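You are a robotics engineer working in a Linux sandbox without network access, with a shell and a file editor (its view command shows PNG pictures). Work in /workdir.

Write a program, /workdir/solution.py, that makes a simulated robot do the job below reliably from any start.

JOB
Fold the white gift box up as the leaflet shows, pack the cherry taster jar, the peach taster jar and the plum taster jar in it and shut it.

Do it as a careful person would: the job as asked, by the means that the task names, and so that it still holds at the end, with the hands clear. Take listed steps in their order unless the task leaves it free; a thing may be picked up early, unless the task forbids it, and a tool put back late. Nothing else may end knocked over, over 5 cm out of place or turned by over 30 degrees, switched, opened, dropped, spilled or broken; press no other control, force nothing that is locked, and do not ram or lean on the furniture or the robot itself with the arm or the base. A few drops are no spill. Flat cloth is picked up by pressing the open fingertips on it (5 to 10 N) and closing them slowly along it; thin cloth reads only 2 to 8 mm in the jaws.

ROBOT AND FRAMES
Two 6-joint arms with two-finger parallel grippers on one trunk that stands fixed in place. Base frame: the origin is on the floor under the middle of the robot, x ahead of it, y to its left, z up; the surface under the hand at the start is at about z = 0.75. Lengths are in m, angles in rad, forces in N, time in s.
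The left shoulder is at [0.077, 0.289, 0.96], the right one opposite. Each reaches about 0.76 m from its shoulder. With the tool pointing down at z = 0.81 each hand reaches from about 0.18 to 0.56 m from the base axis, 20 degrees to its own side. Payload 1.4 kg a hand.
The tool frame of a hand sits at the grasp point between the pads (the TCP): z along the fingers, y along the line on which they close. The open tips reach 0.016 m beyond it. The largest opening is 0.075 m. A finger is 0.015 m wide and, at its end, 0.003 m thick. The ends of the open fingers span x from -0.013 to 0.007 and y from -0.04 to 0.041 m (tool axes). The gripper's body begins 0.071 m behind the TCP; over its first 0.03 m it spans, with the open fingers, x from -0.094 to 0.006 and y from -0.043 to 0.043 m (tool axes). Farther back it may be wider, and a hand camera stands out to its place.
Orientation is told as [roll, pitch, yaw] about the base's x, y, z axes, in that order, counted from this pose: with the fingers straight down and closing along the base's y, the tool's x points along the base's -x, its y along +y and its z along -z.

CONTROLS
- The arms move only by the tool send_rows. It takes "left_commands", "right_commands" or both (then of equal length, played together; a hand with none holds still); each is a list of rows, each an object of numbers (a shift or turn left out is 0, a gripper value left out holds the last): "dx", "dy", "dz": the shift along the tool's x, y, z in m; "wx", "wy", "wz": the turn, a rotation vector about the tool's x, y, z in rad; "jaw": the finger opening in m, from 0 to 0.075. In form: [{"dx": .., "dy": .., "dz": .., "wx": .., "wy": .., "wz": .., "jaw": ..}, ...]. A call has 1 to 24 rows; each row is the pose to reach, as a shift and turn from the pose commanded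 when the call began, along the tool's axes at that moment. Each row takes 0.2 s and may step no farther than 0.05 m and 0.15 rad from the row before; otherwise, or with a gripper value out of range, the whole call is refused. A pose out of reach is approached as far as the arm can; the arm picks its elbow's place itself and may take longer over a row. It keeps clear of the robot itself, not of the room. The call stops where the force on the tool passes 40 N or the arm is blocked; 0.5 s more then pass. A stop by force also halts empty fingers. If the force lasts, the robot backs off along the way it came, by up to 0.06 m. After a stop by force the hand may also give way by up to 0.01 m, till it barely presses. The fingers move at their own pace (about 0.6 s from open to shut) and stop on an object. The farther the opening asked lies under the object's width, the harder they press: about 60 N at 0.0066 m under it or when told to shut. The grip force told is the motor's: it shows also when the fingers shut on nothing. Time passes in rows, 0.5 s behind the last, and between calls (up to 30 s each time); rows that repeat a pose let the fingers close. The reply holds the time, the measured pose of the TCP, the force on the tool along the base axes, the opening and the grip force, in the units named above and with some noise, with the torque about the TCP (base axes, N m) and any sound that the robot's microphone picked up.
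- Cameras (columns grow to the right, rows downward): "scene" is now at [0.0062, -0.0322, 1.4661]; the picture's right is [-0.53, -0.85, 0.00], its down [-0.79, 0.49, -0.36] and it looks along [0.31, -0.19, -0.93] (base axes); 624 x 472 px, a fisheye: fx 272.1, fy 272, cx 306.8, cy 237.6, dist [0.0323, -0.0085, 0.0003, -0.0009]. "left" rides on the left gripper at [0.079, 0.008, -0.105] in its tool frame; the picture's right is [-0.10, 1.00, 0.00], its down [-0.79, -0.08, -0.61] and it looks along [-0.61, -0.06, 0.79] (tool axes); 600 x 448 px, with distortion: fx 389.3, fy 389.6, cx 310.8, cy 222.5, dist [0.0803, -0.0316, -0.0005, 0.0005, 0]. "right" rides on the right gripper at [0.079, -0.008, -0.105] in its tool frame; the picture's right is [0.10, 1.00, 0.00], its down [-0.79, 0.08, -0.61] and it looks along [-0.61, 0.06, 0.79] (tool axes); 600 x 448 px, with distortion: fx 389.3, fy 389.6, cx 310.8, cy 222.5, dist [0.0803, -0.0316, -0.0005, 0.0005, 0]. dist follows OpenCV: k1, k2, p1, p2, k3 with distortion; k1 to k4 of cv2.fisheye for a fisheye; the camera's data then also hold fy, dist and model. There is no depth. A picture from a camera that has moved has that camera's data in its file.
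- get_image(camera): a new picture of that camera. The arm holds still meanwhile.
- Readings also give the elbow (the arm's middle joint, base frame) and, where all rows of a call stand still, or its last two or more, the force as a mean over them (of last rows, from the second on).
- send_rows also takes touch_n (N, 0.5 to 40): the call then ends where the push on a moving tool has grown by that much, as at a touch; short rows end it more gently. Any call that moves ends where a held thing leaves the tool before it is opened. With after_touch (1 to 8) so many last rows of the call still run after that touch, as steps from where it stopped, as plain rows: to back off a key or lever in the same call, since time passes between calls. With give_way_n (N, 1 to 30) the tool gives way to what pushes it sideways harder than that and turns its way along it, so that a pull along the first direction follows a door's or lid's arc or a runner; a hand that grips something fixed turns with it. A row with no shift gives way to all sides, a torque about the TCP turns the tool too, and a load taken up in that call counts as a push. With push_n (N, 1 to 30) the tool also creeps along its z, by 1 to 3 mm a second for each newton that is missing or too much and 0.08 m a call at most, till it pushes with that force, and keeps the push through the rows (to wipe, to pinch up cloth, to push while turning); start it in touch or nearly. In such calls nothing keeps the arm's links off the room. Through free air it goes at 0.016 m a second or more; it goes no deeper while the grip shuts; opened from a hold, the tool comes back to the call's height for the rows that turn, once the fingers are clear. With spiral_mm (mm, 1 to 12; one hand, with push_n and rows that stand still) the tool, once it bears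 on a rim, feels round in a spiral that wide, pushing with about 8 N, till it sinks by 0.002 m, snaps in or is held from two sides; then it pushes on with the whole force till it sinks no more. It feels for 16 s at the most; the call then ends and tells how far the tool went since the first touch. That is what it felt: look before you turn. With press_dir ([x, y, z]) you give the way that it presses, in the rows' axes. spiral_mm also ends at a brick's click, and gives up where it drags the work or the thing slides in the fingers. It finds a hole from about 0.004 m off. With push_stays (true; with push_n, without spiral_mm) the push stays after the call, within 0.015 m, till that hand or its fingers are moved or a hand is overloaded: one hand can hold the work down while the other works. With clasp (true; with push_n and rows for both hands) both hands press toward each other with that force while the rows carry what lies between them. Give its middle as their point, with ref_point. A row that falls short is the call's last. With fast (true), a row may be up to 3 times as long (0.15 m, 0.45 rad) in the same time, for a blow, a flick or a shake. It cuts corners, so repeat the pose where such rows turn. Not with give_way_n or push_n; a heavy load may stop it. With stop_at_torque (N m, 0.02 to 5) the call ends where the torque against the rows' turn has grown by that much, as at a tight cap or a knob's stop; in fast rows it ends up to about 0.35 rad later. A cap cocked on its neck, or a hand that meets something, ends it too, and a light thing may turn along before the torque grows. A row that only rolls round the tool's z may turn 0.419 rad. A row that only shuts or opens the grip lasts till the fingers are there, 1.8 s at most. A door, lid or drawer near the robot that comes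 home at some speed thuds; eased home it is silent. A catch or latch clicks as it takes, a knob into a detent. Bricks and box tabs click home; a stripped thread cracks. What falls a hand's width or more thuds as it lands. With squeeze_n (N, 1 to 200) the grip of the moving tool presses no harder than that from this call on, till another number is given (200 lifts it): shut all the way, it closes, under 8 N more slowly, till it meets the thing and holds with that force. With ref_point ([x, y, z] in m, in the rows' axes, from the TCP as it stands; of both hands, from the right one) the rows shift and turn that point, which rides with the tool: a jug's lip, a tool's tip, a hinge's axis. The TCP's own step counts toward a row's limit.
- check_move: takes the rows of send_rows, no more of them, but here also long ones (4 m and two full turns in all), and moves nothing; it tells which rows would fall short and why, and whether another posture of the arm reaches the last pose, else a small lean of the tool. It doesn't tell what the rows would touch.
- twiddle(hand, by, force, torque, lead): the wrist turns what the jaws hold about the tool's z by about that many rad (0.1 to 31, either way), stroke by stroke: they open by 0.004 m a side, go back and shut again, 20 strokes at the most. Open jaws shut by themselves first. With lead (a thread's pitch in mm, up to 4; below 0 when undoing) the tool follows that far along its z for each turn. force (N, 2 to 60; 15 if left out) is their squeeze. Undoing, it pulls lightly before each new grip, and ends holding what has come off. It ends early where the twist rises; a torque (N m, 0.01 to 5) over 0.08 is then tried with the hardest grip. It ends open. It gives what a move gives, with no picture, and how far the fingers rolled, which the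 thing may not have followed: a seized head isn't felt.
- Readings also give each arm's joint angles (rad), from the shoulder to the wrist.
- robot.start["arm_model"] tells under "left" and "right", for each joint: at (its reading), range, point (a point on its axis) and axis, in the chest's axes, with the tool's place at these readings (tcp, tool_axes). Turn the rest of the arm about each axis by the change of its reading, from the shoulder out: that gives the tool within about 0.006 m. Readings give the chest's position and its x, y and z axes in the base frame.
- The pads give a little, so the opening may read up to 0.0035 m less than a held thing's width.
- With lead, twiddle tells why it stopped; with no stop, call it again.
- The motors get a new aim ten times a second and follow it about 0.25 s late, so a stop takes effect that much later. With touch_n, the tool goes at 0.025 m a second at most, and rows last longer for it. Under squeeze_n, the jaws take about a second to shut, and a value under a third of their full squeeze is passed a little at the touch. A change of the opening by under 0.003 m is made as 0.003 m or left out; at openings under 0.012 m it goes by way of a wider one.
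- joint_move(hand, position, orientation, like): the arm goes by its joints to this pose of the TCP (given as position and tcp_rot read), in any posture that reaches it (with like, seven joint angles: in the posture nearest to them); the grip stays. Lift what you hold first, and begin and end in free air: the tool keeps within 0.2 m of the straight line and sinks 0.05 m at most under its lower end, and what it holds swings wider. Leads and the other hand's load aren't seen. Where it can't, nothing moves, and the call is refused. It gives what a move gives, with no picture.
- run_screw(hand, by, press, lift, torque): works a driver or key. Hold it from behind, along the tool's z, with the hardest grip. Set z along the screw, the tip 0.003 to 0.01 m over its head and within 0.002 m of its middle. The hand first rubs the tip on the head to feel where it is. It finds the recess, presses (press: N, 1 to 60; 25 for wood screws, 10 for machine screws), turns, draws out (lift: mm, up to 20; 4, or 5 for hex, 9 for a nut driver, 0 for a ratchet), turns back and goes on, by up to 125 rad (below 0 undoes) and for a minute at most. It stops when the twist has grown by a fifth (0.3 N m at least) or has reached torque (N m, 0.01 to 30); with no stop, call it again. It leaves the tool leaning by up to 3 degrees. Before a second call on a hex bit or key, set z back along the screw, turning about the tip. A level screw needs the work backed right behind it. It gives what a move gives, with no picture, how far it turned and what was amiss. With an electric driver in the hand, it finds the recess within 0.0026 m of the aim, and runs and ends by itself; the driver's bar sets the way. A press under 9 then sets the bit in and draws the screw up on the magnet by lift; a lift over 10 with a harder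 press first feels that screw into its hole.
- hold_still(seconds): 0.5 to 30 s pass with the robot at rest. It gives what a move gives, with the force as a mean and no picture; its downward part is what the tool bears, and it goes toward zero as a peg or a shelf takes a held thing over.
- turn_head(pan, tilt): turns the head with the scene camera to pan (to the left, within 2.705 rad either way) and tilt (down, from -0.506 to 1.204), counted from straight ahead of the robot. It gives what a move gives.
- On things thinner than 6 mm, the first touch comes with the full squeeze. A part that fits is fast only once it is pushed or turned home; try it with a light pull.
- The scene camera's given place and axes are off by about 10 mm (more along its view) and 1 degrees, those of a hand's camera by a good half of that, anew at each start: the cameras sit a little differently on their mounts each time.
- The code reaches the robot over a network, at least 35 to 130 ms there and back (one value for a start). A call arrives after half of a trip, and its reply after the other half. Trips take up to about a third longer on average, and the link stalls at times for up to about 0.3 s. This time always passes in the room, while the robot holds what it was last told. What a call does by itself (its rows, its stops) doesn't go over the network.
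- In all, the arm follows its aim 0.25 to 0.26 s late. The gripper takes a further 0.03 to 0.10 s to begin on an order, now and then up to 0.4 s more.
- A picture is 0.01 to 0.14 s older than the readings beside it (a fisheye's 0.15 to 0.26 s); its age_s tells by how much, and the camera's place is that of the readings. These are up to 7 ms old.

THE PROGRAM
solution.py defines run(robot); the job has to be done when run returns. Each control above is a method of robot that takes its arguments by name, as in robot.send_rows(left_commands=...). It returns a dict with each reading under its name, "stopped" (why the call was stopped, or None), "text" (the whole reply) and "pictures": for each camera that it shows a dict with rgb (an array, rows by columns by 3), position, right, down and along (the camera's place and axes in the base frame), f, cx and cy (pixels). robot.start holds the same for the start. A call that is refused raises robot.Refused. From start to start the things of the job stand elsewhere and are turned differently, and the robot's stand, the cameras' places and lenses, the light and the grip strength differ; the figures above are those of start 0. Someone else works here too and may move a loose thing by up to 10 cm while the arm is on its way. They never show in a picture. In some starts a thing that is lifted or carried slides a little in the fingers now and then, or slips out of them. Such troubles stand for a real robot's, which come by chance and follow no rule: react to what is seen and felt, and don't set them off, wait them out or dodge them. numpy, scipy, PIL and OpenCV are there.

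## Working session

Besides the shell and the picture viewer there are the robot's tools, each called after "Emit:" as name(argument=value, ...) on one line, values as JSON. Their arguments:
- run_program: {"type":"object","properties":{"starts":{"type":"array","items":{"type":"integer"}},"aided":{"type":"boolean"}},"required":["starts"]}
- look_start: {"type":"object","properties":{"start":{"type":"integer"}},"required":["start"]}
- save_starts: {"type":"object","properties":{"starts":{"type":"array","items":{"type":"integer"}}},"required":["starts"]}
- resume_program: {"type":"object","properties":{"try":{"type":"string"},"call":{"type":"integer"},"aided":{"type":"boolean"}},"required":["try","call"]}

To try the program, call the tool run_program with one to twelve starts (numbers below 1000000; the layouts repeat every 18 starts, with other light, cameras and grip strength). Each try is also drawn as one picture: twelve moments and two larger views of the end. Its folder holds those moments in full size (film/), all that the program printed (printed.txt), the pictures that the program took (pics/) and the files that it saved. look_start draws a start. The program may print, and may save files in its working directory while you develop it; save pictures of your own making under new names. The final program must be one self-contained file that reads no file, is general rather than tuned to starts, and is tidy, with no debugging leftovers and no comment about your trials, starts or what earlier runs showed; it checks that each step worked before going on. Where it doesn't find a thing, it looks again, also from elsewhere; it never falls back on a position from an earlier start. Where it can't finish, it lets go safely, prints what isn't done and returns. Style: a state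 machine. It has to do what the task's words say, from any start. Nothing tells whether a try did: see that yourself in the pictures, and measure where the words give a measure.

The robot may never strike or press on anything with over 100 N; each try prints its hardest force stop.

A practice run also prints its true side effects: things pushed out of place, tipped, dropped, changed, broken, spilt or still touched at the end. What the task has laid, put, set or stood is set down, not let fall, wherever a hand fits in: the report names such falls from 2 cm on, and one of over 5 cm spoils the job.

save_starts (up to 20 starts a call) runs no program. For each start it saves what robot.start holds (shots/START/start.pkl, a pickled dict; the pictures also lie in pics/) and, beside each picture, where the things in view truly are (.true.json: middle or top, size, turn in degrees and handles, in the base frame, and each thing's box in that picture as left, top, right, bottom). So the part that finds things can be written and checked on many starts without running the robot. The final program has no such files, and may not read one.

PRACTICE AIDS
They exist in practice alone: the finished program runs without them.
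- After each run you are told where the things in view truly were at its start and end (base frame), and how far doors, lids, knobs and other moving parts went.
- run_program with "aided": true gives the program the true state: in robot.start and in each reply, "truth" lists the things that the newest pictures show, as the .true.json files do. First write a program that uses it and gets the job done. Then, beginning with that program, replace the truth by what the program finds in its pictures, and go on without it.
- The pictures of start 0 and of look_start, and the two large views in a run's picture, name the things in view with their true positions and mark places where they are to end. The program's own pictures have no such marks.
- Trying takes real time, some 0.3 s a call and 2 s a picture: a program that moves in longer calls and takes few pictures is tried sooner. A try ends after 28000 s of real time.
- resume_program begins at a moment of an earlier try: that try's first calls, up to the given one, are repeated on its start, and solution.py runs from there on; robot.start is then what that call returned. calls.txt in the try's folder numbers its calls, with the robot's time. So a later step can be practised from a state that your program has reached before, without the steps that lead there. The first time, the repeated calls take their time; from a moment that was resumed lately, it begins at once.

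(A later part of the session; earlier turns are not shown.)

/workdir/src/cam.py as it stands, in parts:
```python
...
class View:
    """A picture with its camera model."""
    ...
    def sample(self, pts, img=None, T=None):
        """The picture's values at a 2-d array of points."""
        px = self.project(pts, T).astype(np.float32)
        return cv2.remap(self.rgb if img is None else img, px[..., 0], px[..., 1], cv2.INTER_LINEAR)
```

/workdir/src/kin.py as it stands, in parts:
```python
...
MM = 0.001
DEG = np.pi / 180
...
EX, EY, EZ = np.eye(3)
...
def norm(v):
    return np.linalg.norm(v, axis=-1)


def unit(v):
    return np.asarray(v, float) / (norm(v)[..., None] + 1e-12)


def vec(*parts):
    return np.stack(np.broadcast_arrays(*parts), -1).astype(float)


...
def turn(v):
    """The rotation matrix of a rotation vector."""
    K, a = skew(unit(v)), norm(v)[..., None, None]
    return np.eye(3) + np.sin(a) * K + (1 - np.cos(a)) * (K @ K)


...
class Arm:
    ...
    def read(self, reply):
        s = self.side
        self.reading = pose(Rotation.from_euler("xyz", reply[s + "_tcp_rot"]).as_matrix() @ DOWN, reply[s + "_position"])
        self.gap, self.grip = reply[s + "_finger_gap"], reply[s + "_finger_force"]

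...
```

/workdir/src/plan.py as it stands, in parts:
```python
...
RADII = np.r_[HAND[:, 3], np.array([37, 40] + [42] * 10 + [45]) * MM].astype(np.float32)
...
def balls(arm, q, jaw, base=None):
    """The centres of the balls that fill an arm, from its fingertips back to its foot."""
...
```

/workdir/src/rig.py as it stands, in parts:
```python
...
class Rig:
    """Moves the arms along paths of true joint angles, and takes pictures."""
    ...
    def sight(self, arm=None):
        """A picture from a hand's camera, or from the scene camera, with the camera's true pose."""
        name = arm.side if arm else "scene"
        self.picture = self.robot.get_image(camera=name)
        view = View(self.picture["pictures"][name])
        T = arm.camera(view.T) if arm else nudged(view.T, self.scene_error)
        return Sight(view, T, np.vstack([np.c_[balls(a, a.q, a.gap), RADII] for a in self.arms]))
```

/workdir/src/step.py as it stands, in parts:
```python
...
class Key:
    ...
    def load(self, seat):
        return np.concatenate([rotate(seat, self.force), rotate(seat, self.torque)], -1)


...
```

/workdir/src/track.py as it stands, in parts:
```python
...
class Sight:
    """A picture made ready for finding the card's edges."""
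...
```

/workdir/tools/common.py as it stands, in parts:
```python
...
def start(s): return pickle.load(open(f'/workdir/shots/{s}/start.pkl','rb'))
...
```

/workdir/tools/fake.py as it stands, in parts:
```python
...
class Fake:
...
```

View /workdir/view/a.png

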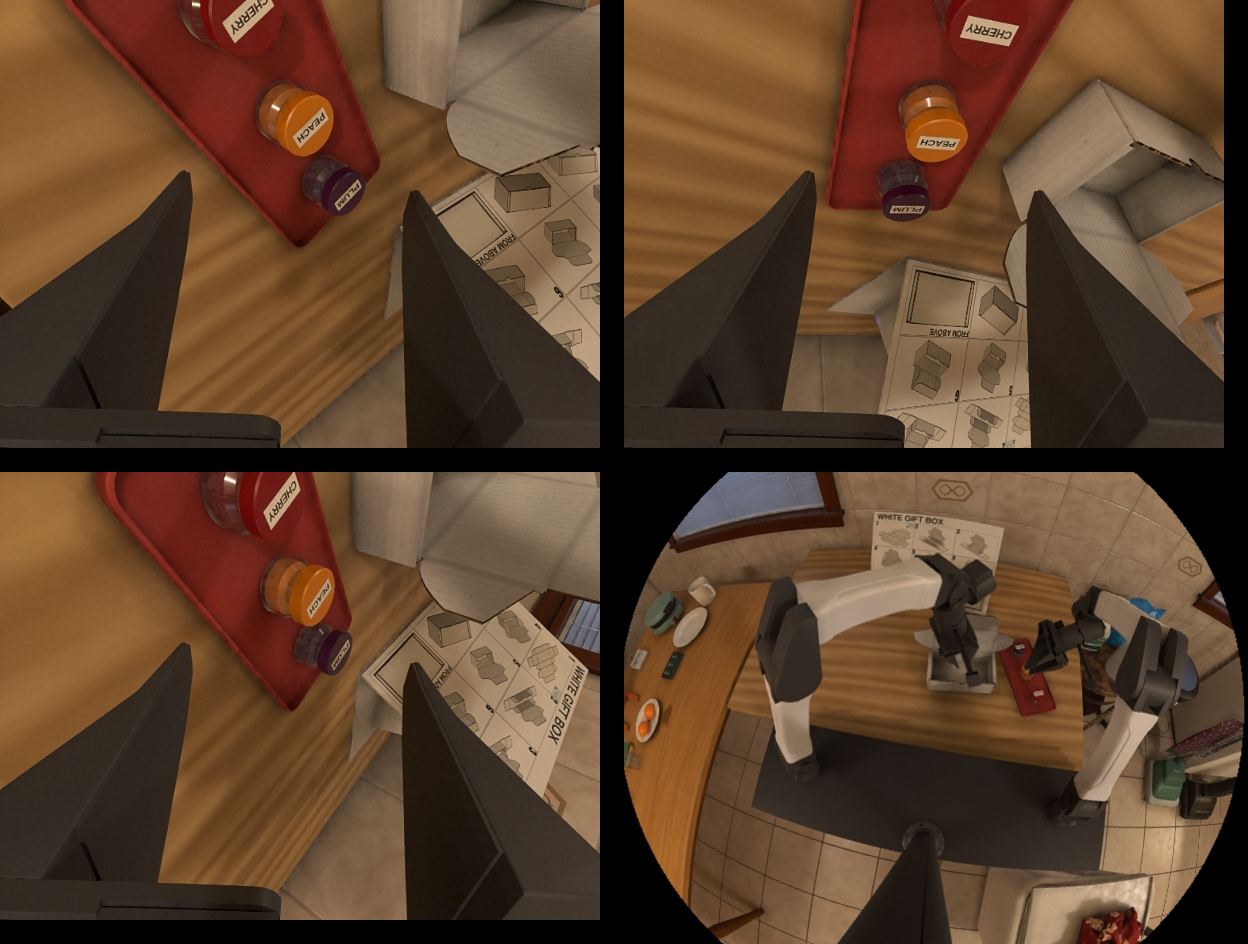

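```bash
cd /workdir && cat >> src/find.py <<'EOF'


JAR_RADIUS, JAR_HEIGHT = 21 * MM, 38 * MM
# How much darker than its white label each jar's lid is, in the logarithms of red, green and blue.
LIDS = {"cherry": (0.5, 1.7, 1.6), "peach": (0.0, 0.5, 1.4), "plum": (1.2, 1.8, 1.1)}


def find_jar(sight, name, around, span):
    """The foot of the standing jar with this lid, within a span of a place on the level it stands on, and how clearly it shows."""
    step = max(MM, span / 130)
    axis = np.arange(-span, span, step)
    grid = around + vec(axis[:, None], axis, JAR_HEIGHT)
    colour = np.log(sight.view.sample(grid, T=sight.T) + np.float32(8))
    reach = int(JAR_RADIUS / step)
    clear = cv2.erode(sight.view.sample(grid, 1 - sight.hidden, sight.T), np.ones((reach, reach)), borderValue=0) > 0.5
    patch = vec(*np.ogrid[-reach:reach + 1, -reach:reach + 1]) * step / MM
    tint, best = unit(LIDS[name]).astype(np.float32), (0, around)
    mean = lambda mask: cv2.filter2D(colour, -1, mask / np.float32(mask.sum()))
    for yaw in np.arange(0, 180, 15) * DEG:
        along, across = np.moveaxis(patch @ turn(yaw * EZ)[:2, :2], -1, 0)
        label, lid = mean((abs(along) < 14.5) & (abs(across) < 6)), norm(patch) < 19
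        darker = np.array([label - mean(lid & (s * across > 7) & (t * along > 0)) for s in (1, -1) for t in (1, -1)])
        depth = darker @ tint
        score = (depth - 2.5 * norm(darker - depth[..., None] * tint)).mean(0) - 1.5 * depth.std(0)
        i, j = np.unravel_index((score * clear).argmax(), score.shape)
        if score[i, j] * clear[i, j] > best[0]:
            best = score[i, j], grid[i, j] - JAR_HEIGHT * EZ
            global DBG; DBG = darker[:, i, j].mean(0)
    return best
EOF
sed -i '/^JAR_RADIUS, JAR_HEIGHT = 21/,+2d' src/motions.py
cat >> tools/common.py <<'EOF'
def load_sight(d,T,hidden):
    v=View.__new__(View); v.__dict__.update(d); s=Sight(v,T,np.zeros((0,4))); s.hidden=hidden.astype(np.float32); return s
EOF
cat > /tmp/j.py <<'EOF'
exec(open('/workdir/tools/common.py').read())
J={'cherry':(.385,-.25),'peach':(.459,-.22),'plum':(.533,-.189)}
for i in range(3):
    s=load_sight(*pickle.load(open('runs/058_start2/jars%d.pkl'%i,'rb')))
    for n in LIDS:
        t=time.time(); sc,p=find_jar(s,n,vec(0.46,-0.22,0.754),0.15); print(i,n,'%.2f'%sc,np.round((p[:2]-J[n])*1000),DBG,'%.1fs'%(time.time()-t))
for st in range(18):
    d=start(st); rig=Rig(Fake(st)); v=View(d['pictures']['scene']); s=Sight(v,v.T,np.vstack([np.c_[balls(a,a.q,a.gap),RADII] for a in rig.arms]))
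    T={t['name']:t for t in json.load(open(f'shots/{st}/pics/000_scene.true.json'))['things']}
    out=''
    for n in LIDS:
        t=T.get(n+' taster jar'); sc,p=find_jar(s,n,vec(0.45,-0.15,0.754),0.28)
        out+=' | %s %.2f %s %s'%(n,sc,np.round((p[:2]-t['centre'][:2])*1000) if t else None,np.round(DBG,1))
    print(st,out)
EOF
python3 /tmp/j.py
```

```text
0 cherry 0.54 [ -1. -12.] [0.224 0.58  0.576] 1.2s
0 peach 0.92 [-9. -0.] [-0.038  0.329  1.179] 1.2s
0 plum 1.16 [-11.  -1.] [0.681 1.022 0.701] 1.2s
1 cherry 1.31 [-10.   1.] [0.491 1.282 1.243] 1.2s
1 peach 0.99 [-11.   1.] [-0.024  0.355  1.227] 1.2s
1 plum 1.00 [-12.   0.] [0.651 0.93  0.666] 1.2s
2 cherry 1.14 [-6. -5.] [0.28  0.917 0.88 ] 1.2s
2 peach 0.87 [-9.  1.] [-0.012  0.358  1.069] 1.2s
2 plum 0.74 [-11.  -1.] [0.552 0.753 0.588] 1.1s
0  | cherry 1.39 [-6. 26.] [0.5 1.3 1.4] | peach 0.52 [-4. 29.] [0.1 0.3 0.8] | plum 0.09 [-297.   96.] [0.2 0.2 0.2]
1  | cherry 0.32 [-144.  102.] [0.6 1.  0.7] | peach 0.55 [-25.   0.] [0.  0.3 0.7] | plum 0.96 [-24.  -0.] [0.7 1.  0.8]
2  | cherry 1.18 [-6.  5.] [0.4 1.1 1.1] | peach 0.57 [-3. -1.] [0.  0.3 0.7] | plum 0.67 [-1. -2.] [0.6 0.9 0.8]
3  | cherry 0.97 [8. 8.] [0.4 0.9 1.1] | peach 0.56 [ 9. 11.] [0.  0.3 0.7] | plum 0.87 [ 7. 11.] [0.6 1.  0.8]
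4  | cherry 0.36 [ -74. -142.] [0.6 1.  0.8] | peach 0.00 [-137.   89.] [0. 0. 0.] | plum 0.92 [-9.  4.] [0.6 1.  0.8]
5  | cherry 1.20 [17. 15.] [0.4 1.1 1.1] | peach 0.76 [16. 15.] [0.  0.3 0.9] | plum 0.85 [18. 15.] [0.6 0.9 0.7]
6  | cherry 1.27 [13.  8.] [0.4 1.1 1.2] | peach 0.63 [14.  7.] [0.  0.3 0.8] | plum 0.04 [217. 233.] [0.1 0.1 0.1]
7  | cherry 0.87 [ 19. -15.] [0.4 1.  1.2] | peach 0.47 [ 16. -15.] [0.  0.2 0.6] | plum 0.65 [16. -8.] [0.6 0.9 0.8]
8  | cherry 1.11 [16. 13.] [0.4 1.  1. ] | peach 0.46 [16. 11.] [0.  0.2 0.6] | plum 0.74 [17. 11.] [0.6 0.9 0.7]
9  | cherry 0.99 [-12. -12.] [0.4 1.  1.1] | peach 0.46 [-13. -10.] [0.1 0.3 0.7] | plum 0.71 [-15. -12.] [0.6 0.8 0.7]
10  | cherry 1.25 [16. 13.] [0.4 1.2 1.3] | peach 0.61 [12. 12.] [0.  0.3 0.8] | plum 0.52 [11. 14.] [0.6 0.9 0.8]
11  | cherry 0.28 [-148.   27.] [0.5 0.9 0.7] | peach 0.00 [ 27. -16.] [0.5 0.9 0.7] | plum 0.80 [11. 14.] [0.5 0.9 0.7]
12  | cherry 1.34 [8. 6.] [0.5 1.2 1.2] | peach 0.26 [ 7. 15.] [0.1 0.3 0.8] | plum 0.36 [ 7. 18.] [0.4 0.5 0.4]
13  | cherry 1.07 [10.  9.] [0.4 0.9 1. ] | peach 0.76 [8. 8.] [0.  0.3 0.9] | plum 0.97 [8. 8.] [0.7 1.1 0.9]
14  | cherry 1.27 [10. -4.] [0.4 1.  1.1] | peach 0.56 [10. -2.] [0.1 0.3 0.8] | plum 0.73 [ 9. -1.] [0.6 1.  0.8]
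15  | cherry 1.17 [15.  2.] [0.4 1.1 1.2] | peach 0.62 [18.  4.] [0.  0.3 0.8] | plum 0.08 [-264.  272.] [0.3 0.4 0.5]
16  | cherry 1.30 [-19. -30.] [0.4 1.1 1.2] | peach 0.80 [-19. -28.] [0.  0.3 1. ] | plum 1.21 [-20. -30.] [0.7 1.1 0.8]
17  | cherry 1.37 [ 3. -8.] [0.4 1.1 1.2] | peach 0.55 [ 5. -7.] [0.  0.3 0.8] | plum 0.26 [-131. -222.] [0.5 0.5 0.5]
```

```bash
cd /workdir; ls; wc -l src/*.py; cat mk.sh go.sh show.sh; cat src/kin.py src/cam.py src/geo.py
```

```text
__pycache__
exp
go.sh
last.sh
mk.sh
old
pics
runs
shots
show.sh
solution.py
src
start0
tools
view
   77 src/cal.py
   58 src/cam.py
  169 src/cell.py
  148 src/dbg.py
  109 src/find.py
  123 src/geo.py
   88 src/jobs.py
  241 src/kin.py
  344 src/motions.py
  190 src/plan.py
  111 src/rig.py
  120 src/rig0.py
  132 src/step.py
  156 src/track.py
 2066 total
#!/bin/bash
# mk.sh experiment.py [checkpoint.pkl]
cd /workdir; cat src/kin.py src/cam.py src/geo.py src/track.py src/find.py src/plan.py src/rig.py src/step.py src/motions.py src/jobs.py src/cal.py src/cell.py src/dbg.py $1 > solution.py
[ -n "$2" ] && python3 -c "
import sys,zlib,base64
print('BLOB=%r'%base64.b64encode(zlib.compress(open('$2','rb').read())).decode())" >> solution.py
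python3 -m py_compile solution.py
#!/bin/bash
# go.sh exp run [call]: build with the run's checkpoint (latest if no call)
cd /workdir; d=$(ls -d runs/$2_*|head -1); n=${3:-$(ls $d | grep -o '^cp[0-9]*' | tr -d cp | sort -n | tail -1)}
./mk.sh exp/$1.py $d/cp$n.pkl && echo "$d call $n"
#!/bin/bash
cat $(ls -d /workdir/runs/* | tail -1)/printed.txt | cut -c1-${1:-220}
import re
from functools import cached_property
from itertools import groupby

import numpy as np
import cv2
from scipy.optimize import least_squares
from scipy.spatial.transform import Rotation

MM = 0.001
DEG = np.pi / 180
TABLE = 0.75
DOWN = np.diag([-1.0, 1.0, -1.0])
EX, EY, EZ = np.eye(3)
RANDOM = np.random.default_rng(0)


# ---------------------------------------------------------------- poses (single or stacked)

def norm(v):
    return np.linalg.norm(v, axis=-1)


def unit(v):
    return np.asarray(v, float) / (norm(v)[..., None] + 1e-12)


def vec(*parts):
    return np.stack(np.broadcast_arrays(*parts), -1).astype(float)


def wrap(a):
    return (a + np.pi) % (2 * np.pi) - np.pi


def skew(v):
    return np.cross(np.eye(3), v[..., None, :])


def turn(v):
    """The rotation matrix of a rotation vector."""
    K, a = skew(unit(v)), norm(v)[..., None, None]
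    return np.eye(3) + np.sin(a) * K + (1 - np.cos(a)) * (K @ K)


def rotvec(R):
    return Rotation.from_matrix(R).as_rotvec()


def pose(R, p):
    T = np.zeros(np.broadcast_shapes(np.shape(R)[:-2], np.shape(p)[:-1]) + (4, 4))
    T[..., :3, :3], T[..., :3, 3], T[..., 3, 3] = R, p, 1
    return T


def rotate(T, v):
    return (T[..., :3, :3] @ np.asarray(v, float)[..., None])[..., 0]


def inv(T):
    R = np.swapaxes(T[..., :3, :3], -1, -2)
    return pose(R, -rotate(R, T[..., :3, 3]))


def apply(T, pts):
    """Carry one point, or rows of points, by a pose."""
    if np.ndim(pts) == 1:
        return rotate(T, pts) + T[..., :3, 3]
    return pts @ np.swapaxes(T[..., :3, :3], -1, -2) + T[..., None, :3, 3]


def shifted(T, d):
    return pose(T[..., :3, :3], T[..., :3, 3] + d)


def nudged(T, d):
    """A pose turned about its own origin by d[:3] and shifted by d[3:], both in the base's axes."""
    return pose(turn(d[:3]) @ T[:3, :3], T[:3, 3] + d[3:])


def difference(A, B):
    """The nudge that takes B to A."""
    return np.r_[rotvec(A[:3, :3] @ B[:3, :3].T), A[:3, 3] - B[:3, 3]]


def on_table(x, y, yaw):
    return pose(turn(vec(0, 0, yaw)), vec(x, y, TABLE))


def heading(T):
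    return np.arctan2(T[1, 0], T[0, 0])


# ---------------------------------------------------------------- arms

class Chain:
    """Kinematics of one arm: a yaw joint, three pitch joints, a side bend and a roll."""
    LIVE = [0, 1, 3, 4, 5, 6]

    def __init__(self, start, side):
        m = start["arm_model"][side]
        chest = pose(np.array(start["chest axes"]).T, start["chest position"])
        self.at = np.array(m["at"])[self.LIVE]
        self.lo, self.hi = np.array(m["range"])[self.LIVE].T
        self.point = P = apply(chest, np.array(m["point"])[self.LIVE])
        self.axis = unit(rotate(chest, np.array(m["axis"])[self.LIVE]))
        self.lines = np.stack([np.c_[P, np.ones(6)], np.c_[self.axis, np.zeros(6)]], -1)
        self.twist = pose(skew(self.axis), np.cross(P, self.axis)) - np.diag([0, 0, 0, 1])
        self.tool = chest @ pose(Rotation.from_matrix(np.array(m["tool_axes"]).T).as_matrix(), m["tcp"])
        wrist = P[5] + self.axis[5] * ((P[4] - P[5]) @ self.axis[5])
        self.wrist = apply(inv(self.tool), wrist)
        self.shoulder = norm(P[1, :2] - P[0, :2]), P[1, 2]
        self.links = norm(P[2] - P[1]), norm(P[3] - P[2]), norm(wrist - P[3])
        self.zero = self.angles(self.tool)[0]
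        self.sign = np.sign(np.diag(self.angles(self.forward(self.at + 0.02 * np.eye(6))[0])[0] - self.zero))

    def forward(self, q):
        """The tool's pose, and a point and the direction of each joint's axis."""
        a = (q - self.at)[..., None, None]
        joints = np.eye(4) + np.sin(a) * self.twist + (1 - np.cos(a)) * (self.twist @ self.twist)
        for i in range(1, 6):
            joints[..., i, :, :] = joints[..., i - 1, :, :] @ joints[..., i, :, :]
        lines = joints[..., :3, :] @ self.lines
        return joints[..., 5, :, :] @ self.tool, lines[..., 0], lines[..., 1]

    def angles(self, T):
        """Geometric joint angles for tool poses, and the length of reach left over."""
        R, W = T[..., :3, :3], apply(T, self.wrist)
        dx, dy = W[..., 0] - self.point[0, 0], W[..., 1] - self.point[0, 1]
        yaw = np.arctan2(dy, dx)
        c, s = np.cos(yaw)[..., None], np.sin(yaw)[..., None]
        out, side = R[..., 0, :] * c + R[..., 1, :] * s, R[..., 1, :] * c - R[..., 0, :] * s
        dip = np.arctan2(-R[..., 2, 2], out[..., 2])
        upper, fore, hand = self.links
        r = np.hypot(dx, dy) - hand * np.cos(dip) - self.shoulder[0]
        z = W[..., 2] + hand * np.sin(dip) - self.shoulder[1]
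        span, aim = np.hypot(r, z), np.arctan2(-z, r)
        first = aim - np.arccos(np.clip((upper ** 2 + span ** 2 - fore ** 2) / (2 * upper * span), -1, 1))
        second = aim + np.arccos(np.clip((fore ** 2 + span ** 2 - upper ** 2) / (2 * fore * span), -1, 1))
        u = -out * np.sin(dip)[..., None] - R[..., 2, :] * np.cos(dip)[..., None]
        bend, roll = np.arcsin(np.clip(side[..., 2], -1, 1)), np.arctan2(u[..., 1], u[..., 0])
        return vec(yaw, first, second - first, dip - second, bend, roll), upper + fore - span

    def inverse(self, T):
        """Joint angles for tool poses, and the length of reach left over."""
        g, spare = self.angles(T)
        middle = (self.lo + self.hi) / 2
        return middle + wrap(self.at + self.sign * (g - self.zero) - middle), spare


TIP = np.array([0, 0, 16 * MM])
WIDE = 75 * MM
STIFFNESS = np.array([80.0, 80, 80, 10, 10, 10])


class Arm:
    """One arm: its readings, and how its true pose differs from them."""
    # Joint offsets (6), sag of the four loaded joints (4), lean (2) and shift (3) of the base, camera mount (6).
    USUAL = np.r_[np.zeros(6), 0.0012, 0.001, 0.008, 0.01, 0, -0.019, np.zeros(9)]
    SPREAD = np.r_[0.008, 0.01, 0.01, 0.06, 0.04, 0.04, 0.0007, 0.0007, 0.004, 0.004,
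                   0.006, 0.006, 0.02, 0.012, 0.012, 0.012, 0.012, 0.012, 0.004, 0.004, 0.006]
    # What each joint carries, in kg lumped at the joints and at the hand's middle.
    MASSES = np.triu(np.tile([0, 0.6, 1.1, 0.5, 0.5, 0, 1.2], (6, 1)))

    def __init__(self, start, side):
        self.side, self.chain = side, Chain(start, side)
        self.error = self.USUAL.copy()
        self.read(start)
        self.aim, self.jaw = self.reading, self.gap
        self.lens = View(start["pictures"][side])
        self.nominal_mount = inv(self.reading) @ self.lens.T
        self.astray = False

    def read(self, reply):
        s = self.side
        self.reading = pose(Rotation.from_euler("xyz", reply[s + "_tcp_rot"]).as_matrix() @ DOWN, reply[s + "_position"])
        self.gap, self.grip = reply[s + "_finger_gap"], reply[s + "_finger_force"]

    def base(self):
        R, foot = turn(np.r_[self.error[10:12], 0]), self.chain.point[0]
        return pose(R, foot - R @ foot + self.error[12:15])

    def bend(self, q):
        """True joint angles less their readings."""
        T, P, axes = self.chain.forward(q)
        masses = self.MASSES @ np.concatenate([P, apply(T, [-0.038, 0, -0.115])[..., None, :]], -2)
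        moments = masses - self.MASSES.sum(1)[:, None] * P
        weight = 9.81 * (moments[..., 0] * axes[..., 1] - moments[..., 1] * axes[..., 0])
        return self.error[:6] + weight * np.r_[0, self.error[6:10], 0]

    def true_joints(self, reading):
        q = self.chain.inverse(reading)[0]
        return q + self.bend(q)

    def tool_at(self, q):
        return self.base() @ self.chain.forward(q)[0]

    @property
    def q(self):
        return self.true_joints(self.reading)

    @property
    def aims(self):
        return np.r_[self.chain.inverse(self.aim)[0], self.jaw]

    @property
    def tool(self):
        return self.tool_at(self.q)

    @property
    def mount(self):
        return self.nominal_mount @ pose(turn(self.error[15:18]), self.error[18:])

    def camera(self, read):
        """The true pose of the hand's camera, from the pose that comes with a picture."""
        return self.tool_at(self.true_joints(read @ inv(self.nominal_mount))) @ self.mount

    def solve(self, T):
        """True joint angles for true tool poses, and their least distance from a limit (below 0: out of reach)."""
        q, spare = self.chain.inverse(inv(self.base()) @ T)
        return q, np.minimum(self.leeway(q), 10 * spare - 0.05)

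    def leeway(self, q):
        offset = self.error[:6]
        return np.minimum(q - self.chain.lo - np.maximum(offset, 0), self.chain.hi + np.minimum(offset, 0) - q).min(-1)

    def levers(self, q):
        """How each joint moves and turns the fingertips."""
        T, points, axes = self.chain.forward(q)
        return np.concatenate([np.cross(axes, apply(T, TIP)[..., None, :] - points), axes], -1)

    def give(self, q, load):
        """How far the soft joints trail their aims while the fingertips exert a force and a torque."""
        return (self.levers(q) * load[..., None, :]).sum(-1) / STIFFNESS

    def push(self):
        """The force that the fingertips exert, from how far the joints trail their aims."""
        q = self.chain.inverse(self.reading)[0]
        trust = 1 / np.array([0.6, 0.8, 0.6, 0.1, 0.1, 0.1])
        torque = STIFFNESS * (self.chain.inverse(self.aim)[0] - q)
        return np.linalg.lstsq(self.levers(q)[:, :3] * trust[:, None], torque * trust, rcond=None)[0]


# ---------------------------------------------------------------- cameras

class View:
    """A picture with its camera model."""

    def __init__(self, pic):
        self.rgb = pic["rgb"]
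        R = np.array([pic["right"], pic["down"], pic["along"]], float).T
        self.T = pose(Rotation.from_matrix(R).as_matrix(), pic["position"])
        self.f = np.array([pic["f"], pic.get("fy", pic["f"])], float)
        self.c = np.array([pic["cx"], pic["cy"]], float)
        self.k = np.r_[pic.get("dist", []), np.zeros(5)][:5]
        self.fisheye = pic.get("model") == "fisheye"
        self.size = np.array(self.rgb.shape[1::-1])

    def pixels(self, P):
        """Pixels of points given in the camera's own frame."""
        k = self.k
        if self.fisheye:
            r = np.hypot(P[..., 0], P[..., 1]) + 1e-12
            a = np.arctan2(r, P[..., 2])
            s = a * a
            xy = P[..., :2] * (a * (1 + s * (k[0] + s * (k[1] + s * (k[2] + s * k[3])))) / r)[..., None]
        else:
            xy = P[..., :2] / np.maximum(P[..., 2:], 1e-3)
            x, y = xy[..., 0], xy[..., 1]
            s = np.minimum(x * x + y * y, 1.5)
            g = 1 + s * (k[0] + s * (k[1] + s * k[4]))
            xy = np.stack([x * g + 2 * k[2] * x * y + k[3] * (s + 2 * x * x),
                           y * g + k[2] * (s + 2 * y * y) + 2 * k[3] * x * y], -1)
        return xy * self.f + self.c

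    def project(self, pts, T=None):
        return self.pixels(apply(inv(self.T if T is None else T), pts))

    def rays(self, px):
        """Unit rays through pixels, in the camera's own frame."""
        px = np.asarray(px, float).reshape(-1, 1, 2)
        K = np.array([[self.f[0], 0, self.c[0]], [0, self.f[1], self.c[1]], [0, 0, 1]])
        if self.fisheye:
            xy = cv2.fisheye.undistortPoints(px, K, self.k[:4].copy())
        else:
            xy = cv2.undistortPoints(px, K, self.k)
        d = np.c_[xy.reshape(-1, 2), np.ones(len(px))]
        return d / np.linalg.norm(d, axis=1, keepdims=True)

    def on_level(self, px, z, T=None):
        """Where the rays through pixels meet the level z."""
        T = self.T if T is None else T
        d = self.rays(px) @ T[:3, :3].T
        return T[:3, 3] + d * ((z - T[2, 3]) / d[:, 2])[:, None]

    def sample(self, pts, img=None, T=None):
        """The picture's values at a 2-d array of points."""
        px = self.project(pts, T).astype(np.float32)
        return cv2.remap(self.rgb if img is None else img, px[..., 0], px[..., 1], cv2.INTER_LINEAR)


# ---------------------------------------------------------------- the box

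CARD = 3 * MM
CREASE = 1.9  # N m to be asked for per metre of crease


class Panel:
    """One panel of the flat blank: its outline, and the crease that joins it to its parent."""

    def __init__(self, name, parent, pivot, out, outline, creases):
        self.name, self.parent = name, parent
        self.pivot = np.r_[np.array(pivot) * MM, CARD / 2]
        self.out = np.r_[out, 0.0]
        self.axis = np.cross(self.out, EZ)
        self.outline = np.array(outline, float) * MM
        self.creases = creases
        self.moment = CREASE * np.ptp(self.outline @ self.axis[:2])
        hull = cv2.convexHull(self.outline.astype(np.float32))[:, 0]
        along = np.roll(hull, -1, 0) - hull
        self.normals = unit(np.c_[along[:, 1], -along[:, 0]]).astype(np.float32)
        self.offsets = (self.normals * hull).sum(1)

    def beyond(self, pts):
        """How far points (3 by n) of the flat frame lie outside the outline."""
        return (self.normals @ pts[:2] - self.offsets[:, None]).max(0)


def make_panels():
    """The mailer's blank; x runs along the front wall, y toward the lid, sizes in millimetres."""
    def both(half):
        return half + [(-x, y) for x, y in half[::-1]]

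    def flip(outline, sx, sy=1):
        return [(sx * x, sy * y) for x, y in outline]

    ear = [(90.5, 54.3), (133, 54.3), (137.2, 58.5), (137.2, 94.4), (112.3, 108.7), (90.5, 110.3)]
    wing = [(82.5, 114.5), (90, 116), (99, 119.5), (108, 125.3), (117, 133.5), (125, 143.5), (133.7, 156.5),
            (133.7, 186.8), (82.5, 205)]
    inner = [(160.8, -48.7), (219.8, -45.7), (219.8, -9), (222.8, -9), (222.8, 9), (219.8, 9), (219.8, 45.7), (160.8, 48.7)]
    notch = [(90.5, -51.5), (90.5, -112.4), (10.5, -112.4), (7.4, -105), (0.1, -101.9)]
    tuck = [(77.4, 211.4), (77.4, 245.5), (74.6, 256), (66.9, 263.7), (56.4, 266.5)]
    panels = [Panel("floor", None, (0, 0), (1, 0), both([(93.3, -51.5), (93.3, 51.5)]), (0, 1, 2, 3)),
              Panel("front", "floor", (0, -51.5), (0, -1), both(notch), (0, 8, 9)),
              Panel("back", "floor", (0, 51.5), (0, 1), both([(90.5, 51.5), (90.5, 112.4)]), (0, 1, 2, 3)),
              Panel("lid", "back", (0, 112.4), (0, 1), both([(82.5, 112.4), (82.5, 211.4)]), (0, 1, 2, 3)),
              Panel("tuck", "lid", (0, 211.4), (0, 1), both(tuck), (9,))]
    for s in (1, -1):
        out = (s, 0)
        panels += [
            Panel(("front ear", s), "front", (89.6 * s, 0), out, flip(ear, s, -1), (5,)),
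            Panel(("back ear", s), "back", (89.6 * s, 0), out, flip(ear, s), (5,)),
            Panel(("wing", s), "lid", (81.6 * s, 0), out, flip(wing, s), (8,)),
            Panel(("outer", s), "floor", (93.3 * s, 0), out,
                  flip([(93.3, -52.8), (154.3, -52.8), (154.3, 52.8), (93.3, 52.8)], s), (1, 3)),
            Panel(("top", s), ("outer", s), (154.3 * s, 0), out,
                  flip([(154.3, -49), (160.8, -49), (160.8, 49), (154.3, 49)], s), (1, 3)),
            Panel(("inner", s), ("top", s), (160.8 * s, 0), out, flip(inner, s), (7,))]
    return panels


PANELS = make_panels()
INDEX = {p.name: i for i, p in enumerate(PANELS)}
CREASE_AXES = np.array([p.axis for p in PANELS])


class Box:
    """The pose of the box's floor, the angle of every crease, and where these carry each panel."""

    def __init__(self, T, angles=None):
        self.T = T
        self.angles = np.zeros(len(PANELS)) if angles is None else np.array(angles, float)
        frames = [T]
        for p, R in zip(PANELS[1:], turn(CREASE_AXES * self.angles[:, None])[1:]):
            frames.append(frames[INDEX[p.parent]] @ pose(R, p.pivot - R @ p.pivot))
        self.frames = np.array(frames)

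    def __getitem__(self, name):
        return self.angles[INDEX[name]] / DEG

    def folded(self, changes):
        angles = self.angles.copy()
        for name, degrees in changes.items():
            angles[INDEX[name]] = degrees * DEG
        return Box(self.T, angles)

    def at(self, T):
        return Box(T, self.angles)

    def spot(self, name, x, y, z):
        """Where a point of a panel is, given in millimetres on the flat blank; z is 0 on its outer face."""
        return rotate(self.frames[INDEX[name]], vec(x, y, z) * MM) + self.frames[INDEX[name], :3, 3]

    def corners(self):
        return [apply(F, np.c_[p.outline, np.zeros(len(p.outline))]) for p, F in zip(PANELS, self.frames)]

    def seat(self):
        """Where the floor lies when it is pressed flat on the table."""
        normal = self.T[:3, 2]
        level = turn(unit(np.cross(normal, EZ)) * np.arccos(min(normal[2], 1))) @ self.T[:3, :3]
        low = np.array([0, -np.sign(self.T[2, 1]) * 51.5 * MM, 0])
        return on_table(*(apply(self.T, low) - level @ low)[:2], heading(level))

    def flat(self, name="floor"):
        """The box in the frame of its seat, with one panel lying on the table."""
        return self.at(inv(self.frames[INDEX[name]]) @ self.T)

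    def local(self):
        return self.at(inv(self.seat()) @ self.T)

    @cached_property
    def raised(self):
        return [(p, F) for p, F, corners in zip(PANELS, inv(self.frames).astype(np.float32), self.corners()) if corners[:, 2].max() > CARD]

    def distance(self, pts, touched=(), free=False):
        """How far points (3 by n) in the seat's frame are from the table and from every raised panel."""
        nearest = pts[2] - np.float32(CARD / 2)
        for p, F in self.raised:
            flat = F[:3, :3] @ pts + F[:3, 3:]
            gap = np.hypot(np.maximum(p.beyond(flat), 0), flat[2] - CARD / 2)
            nearest = np.minimum(nearest, gap + free if p.name in touched else gap)
        return nearest - CARD / 2
```

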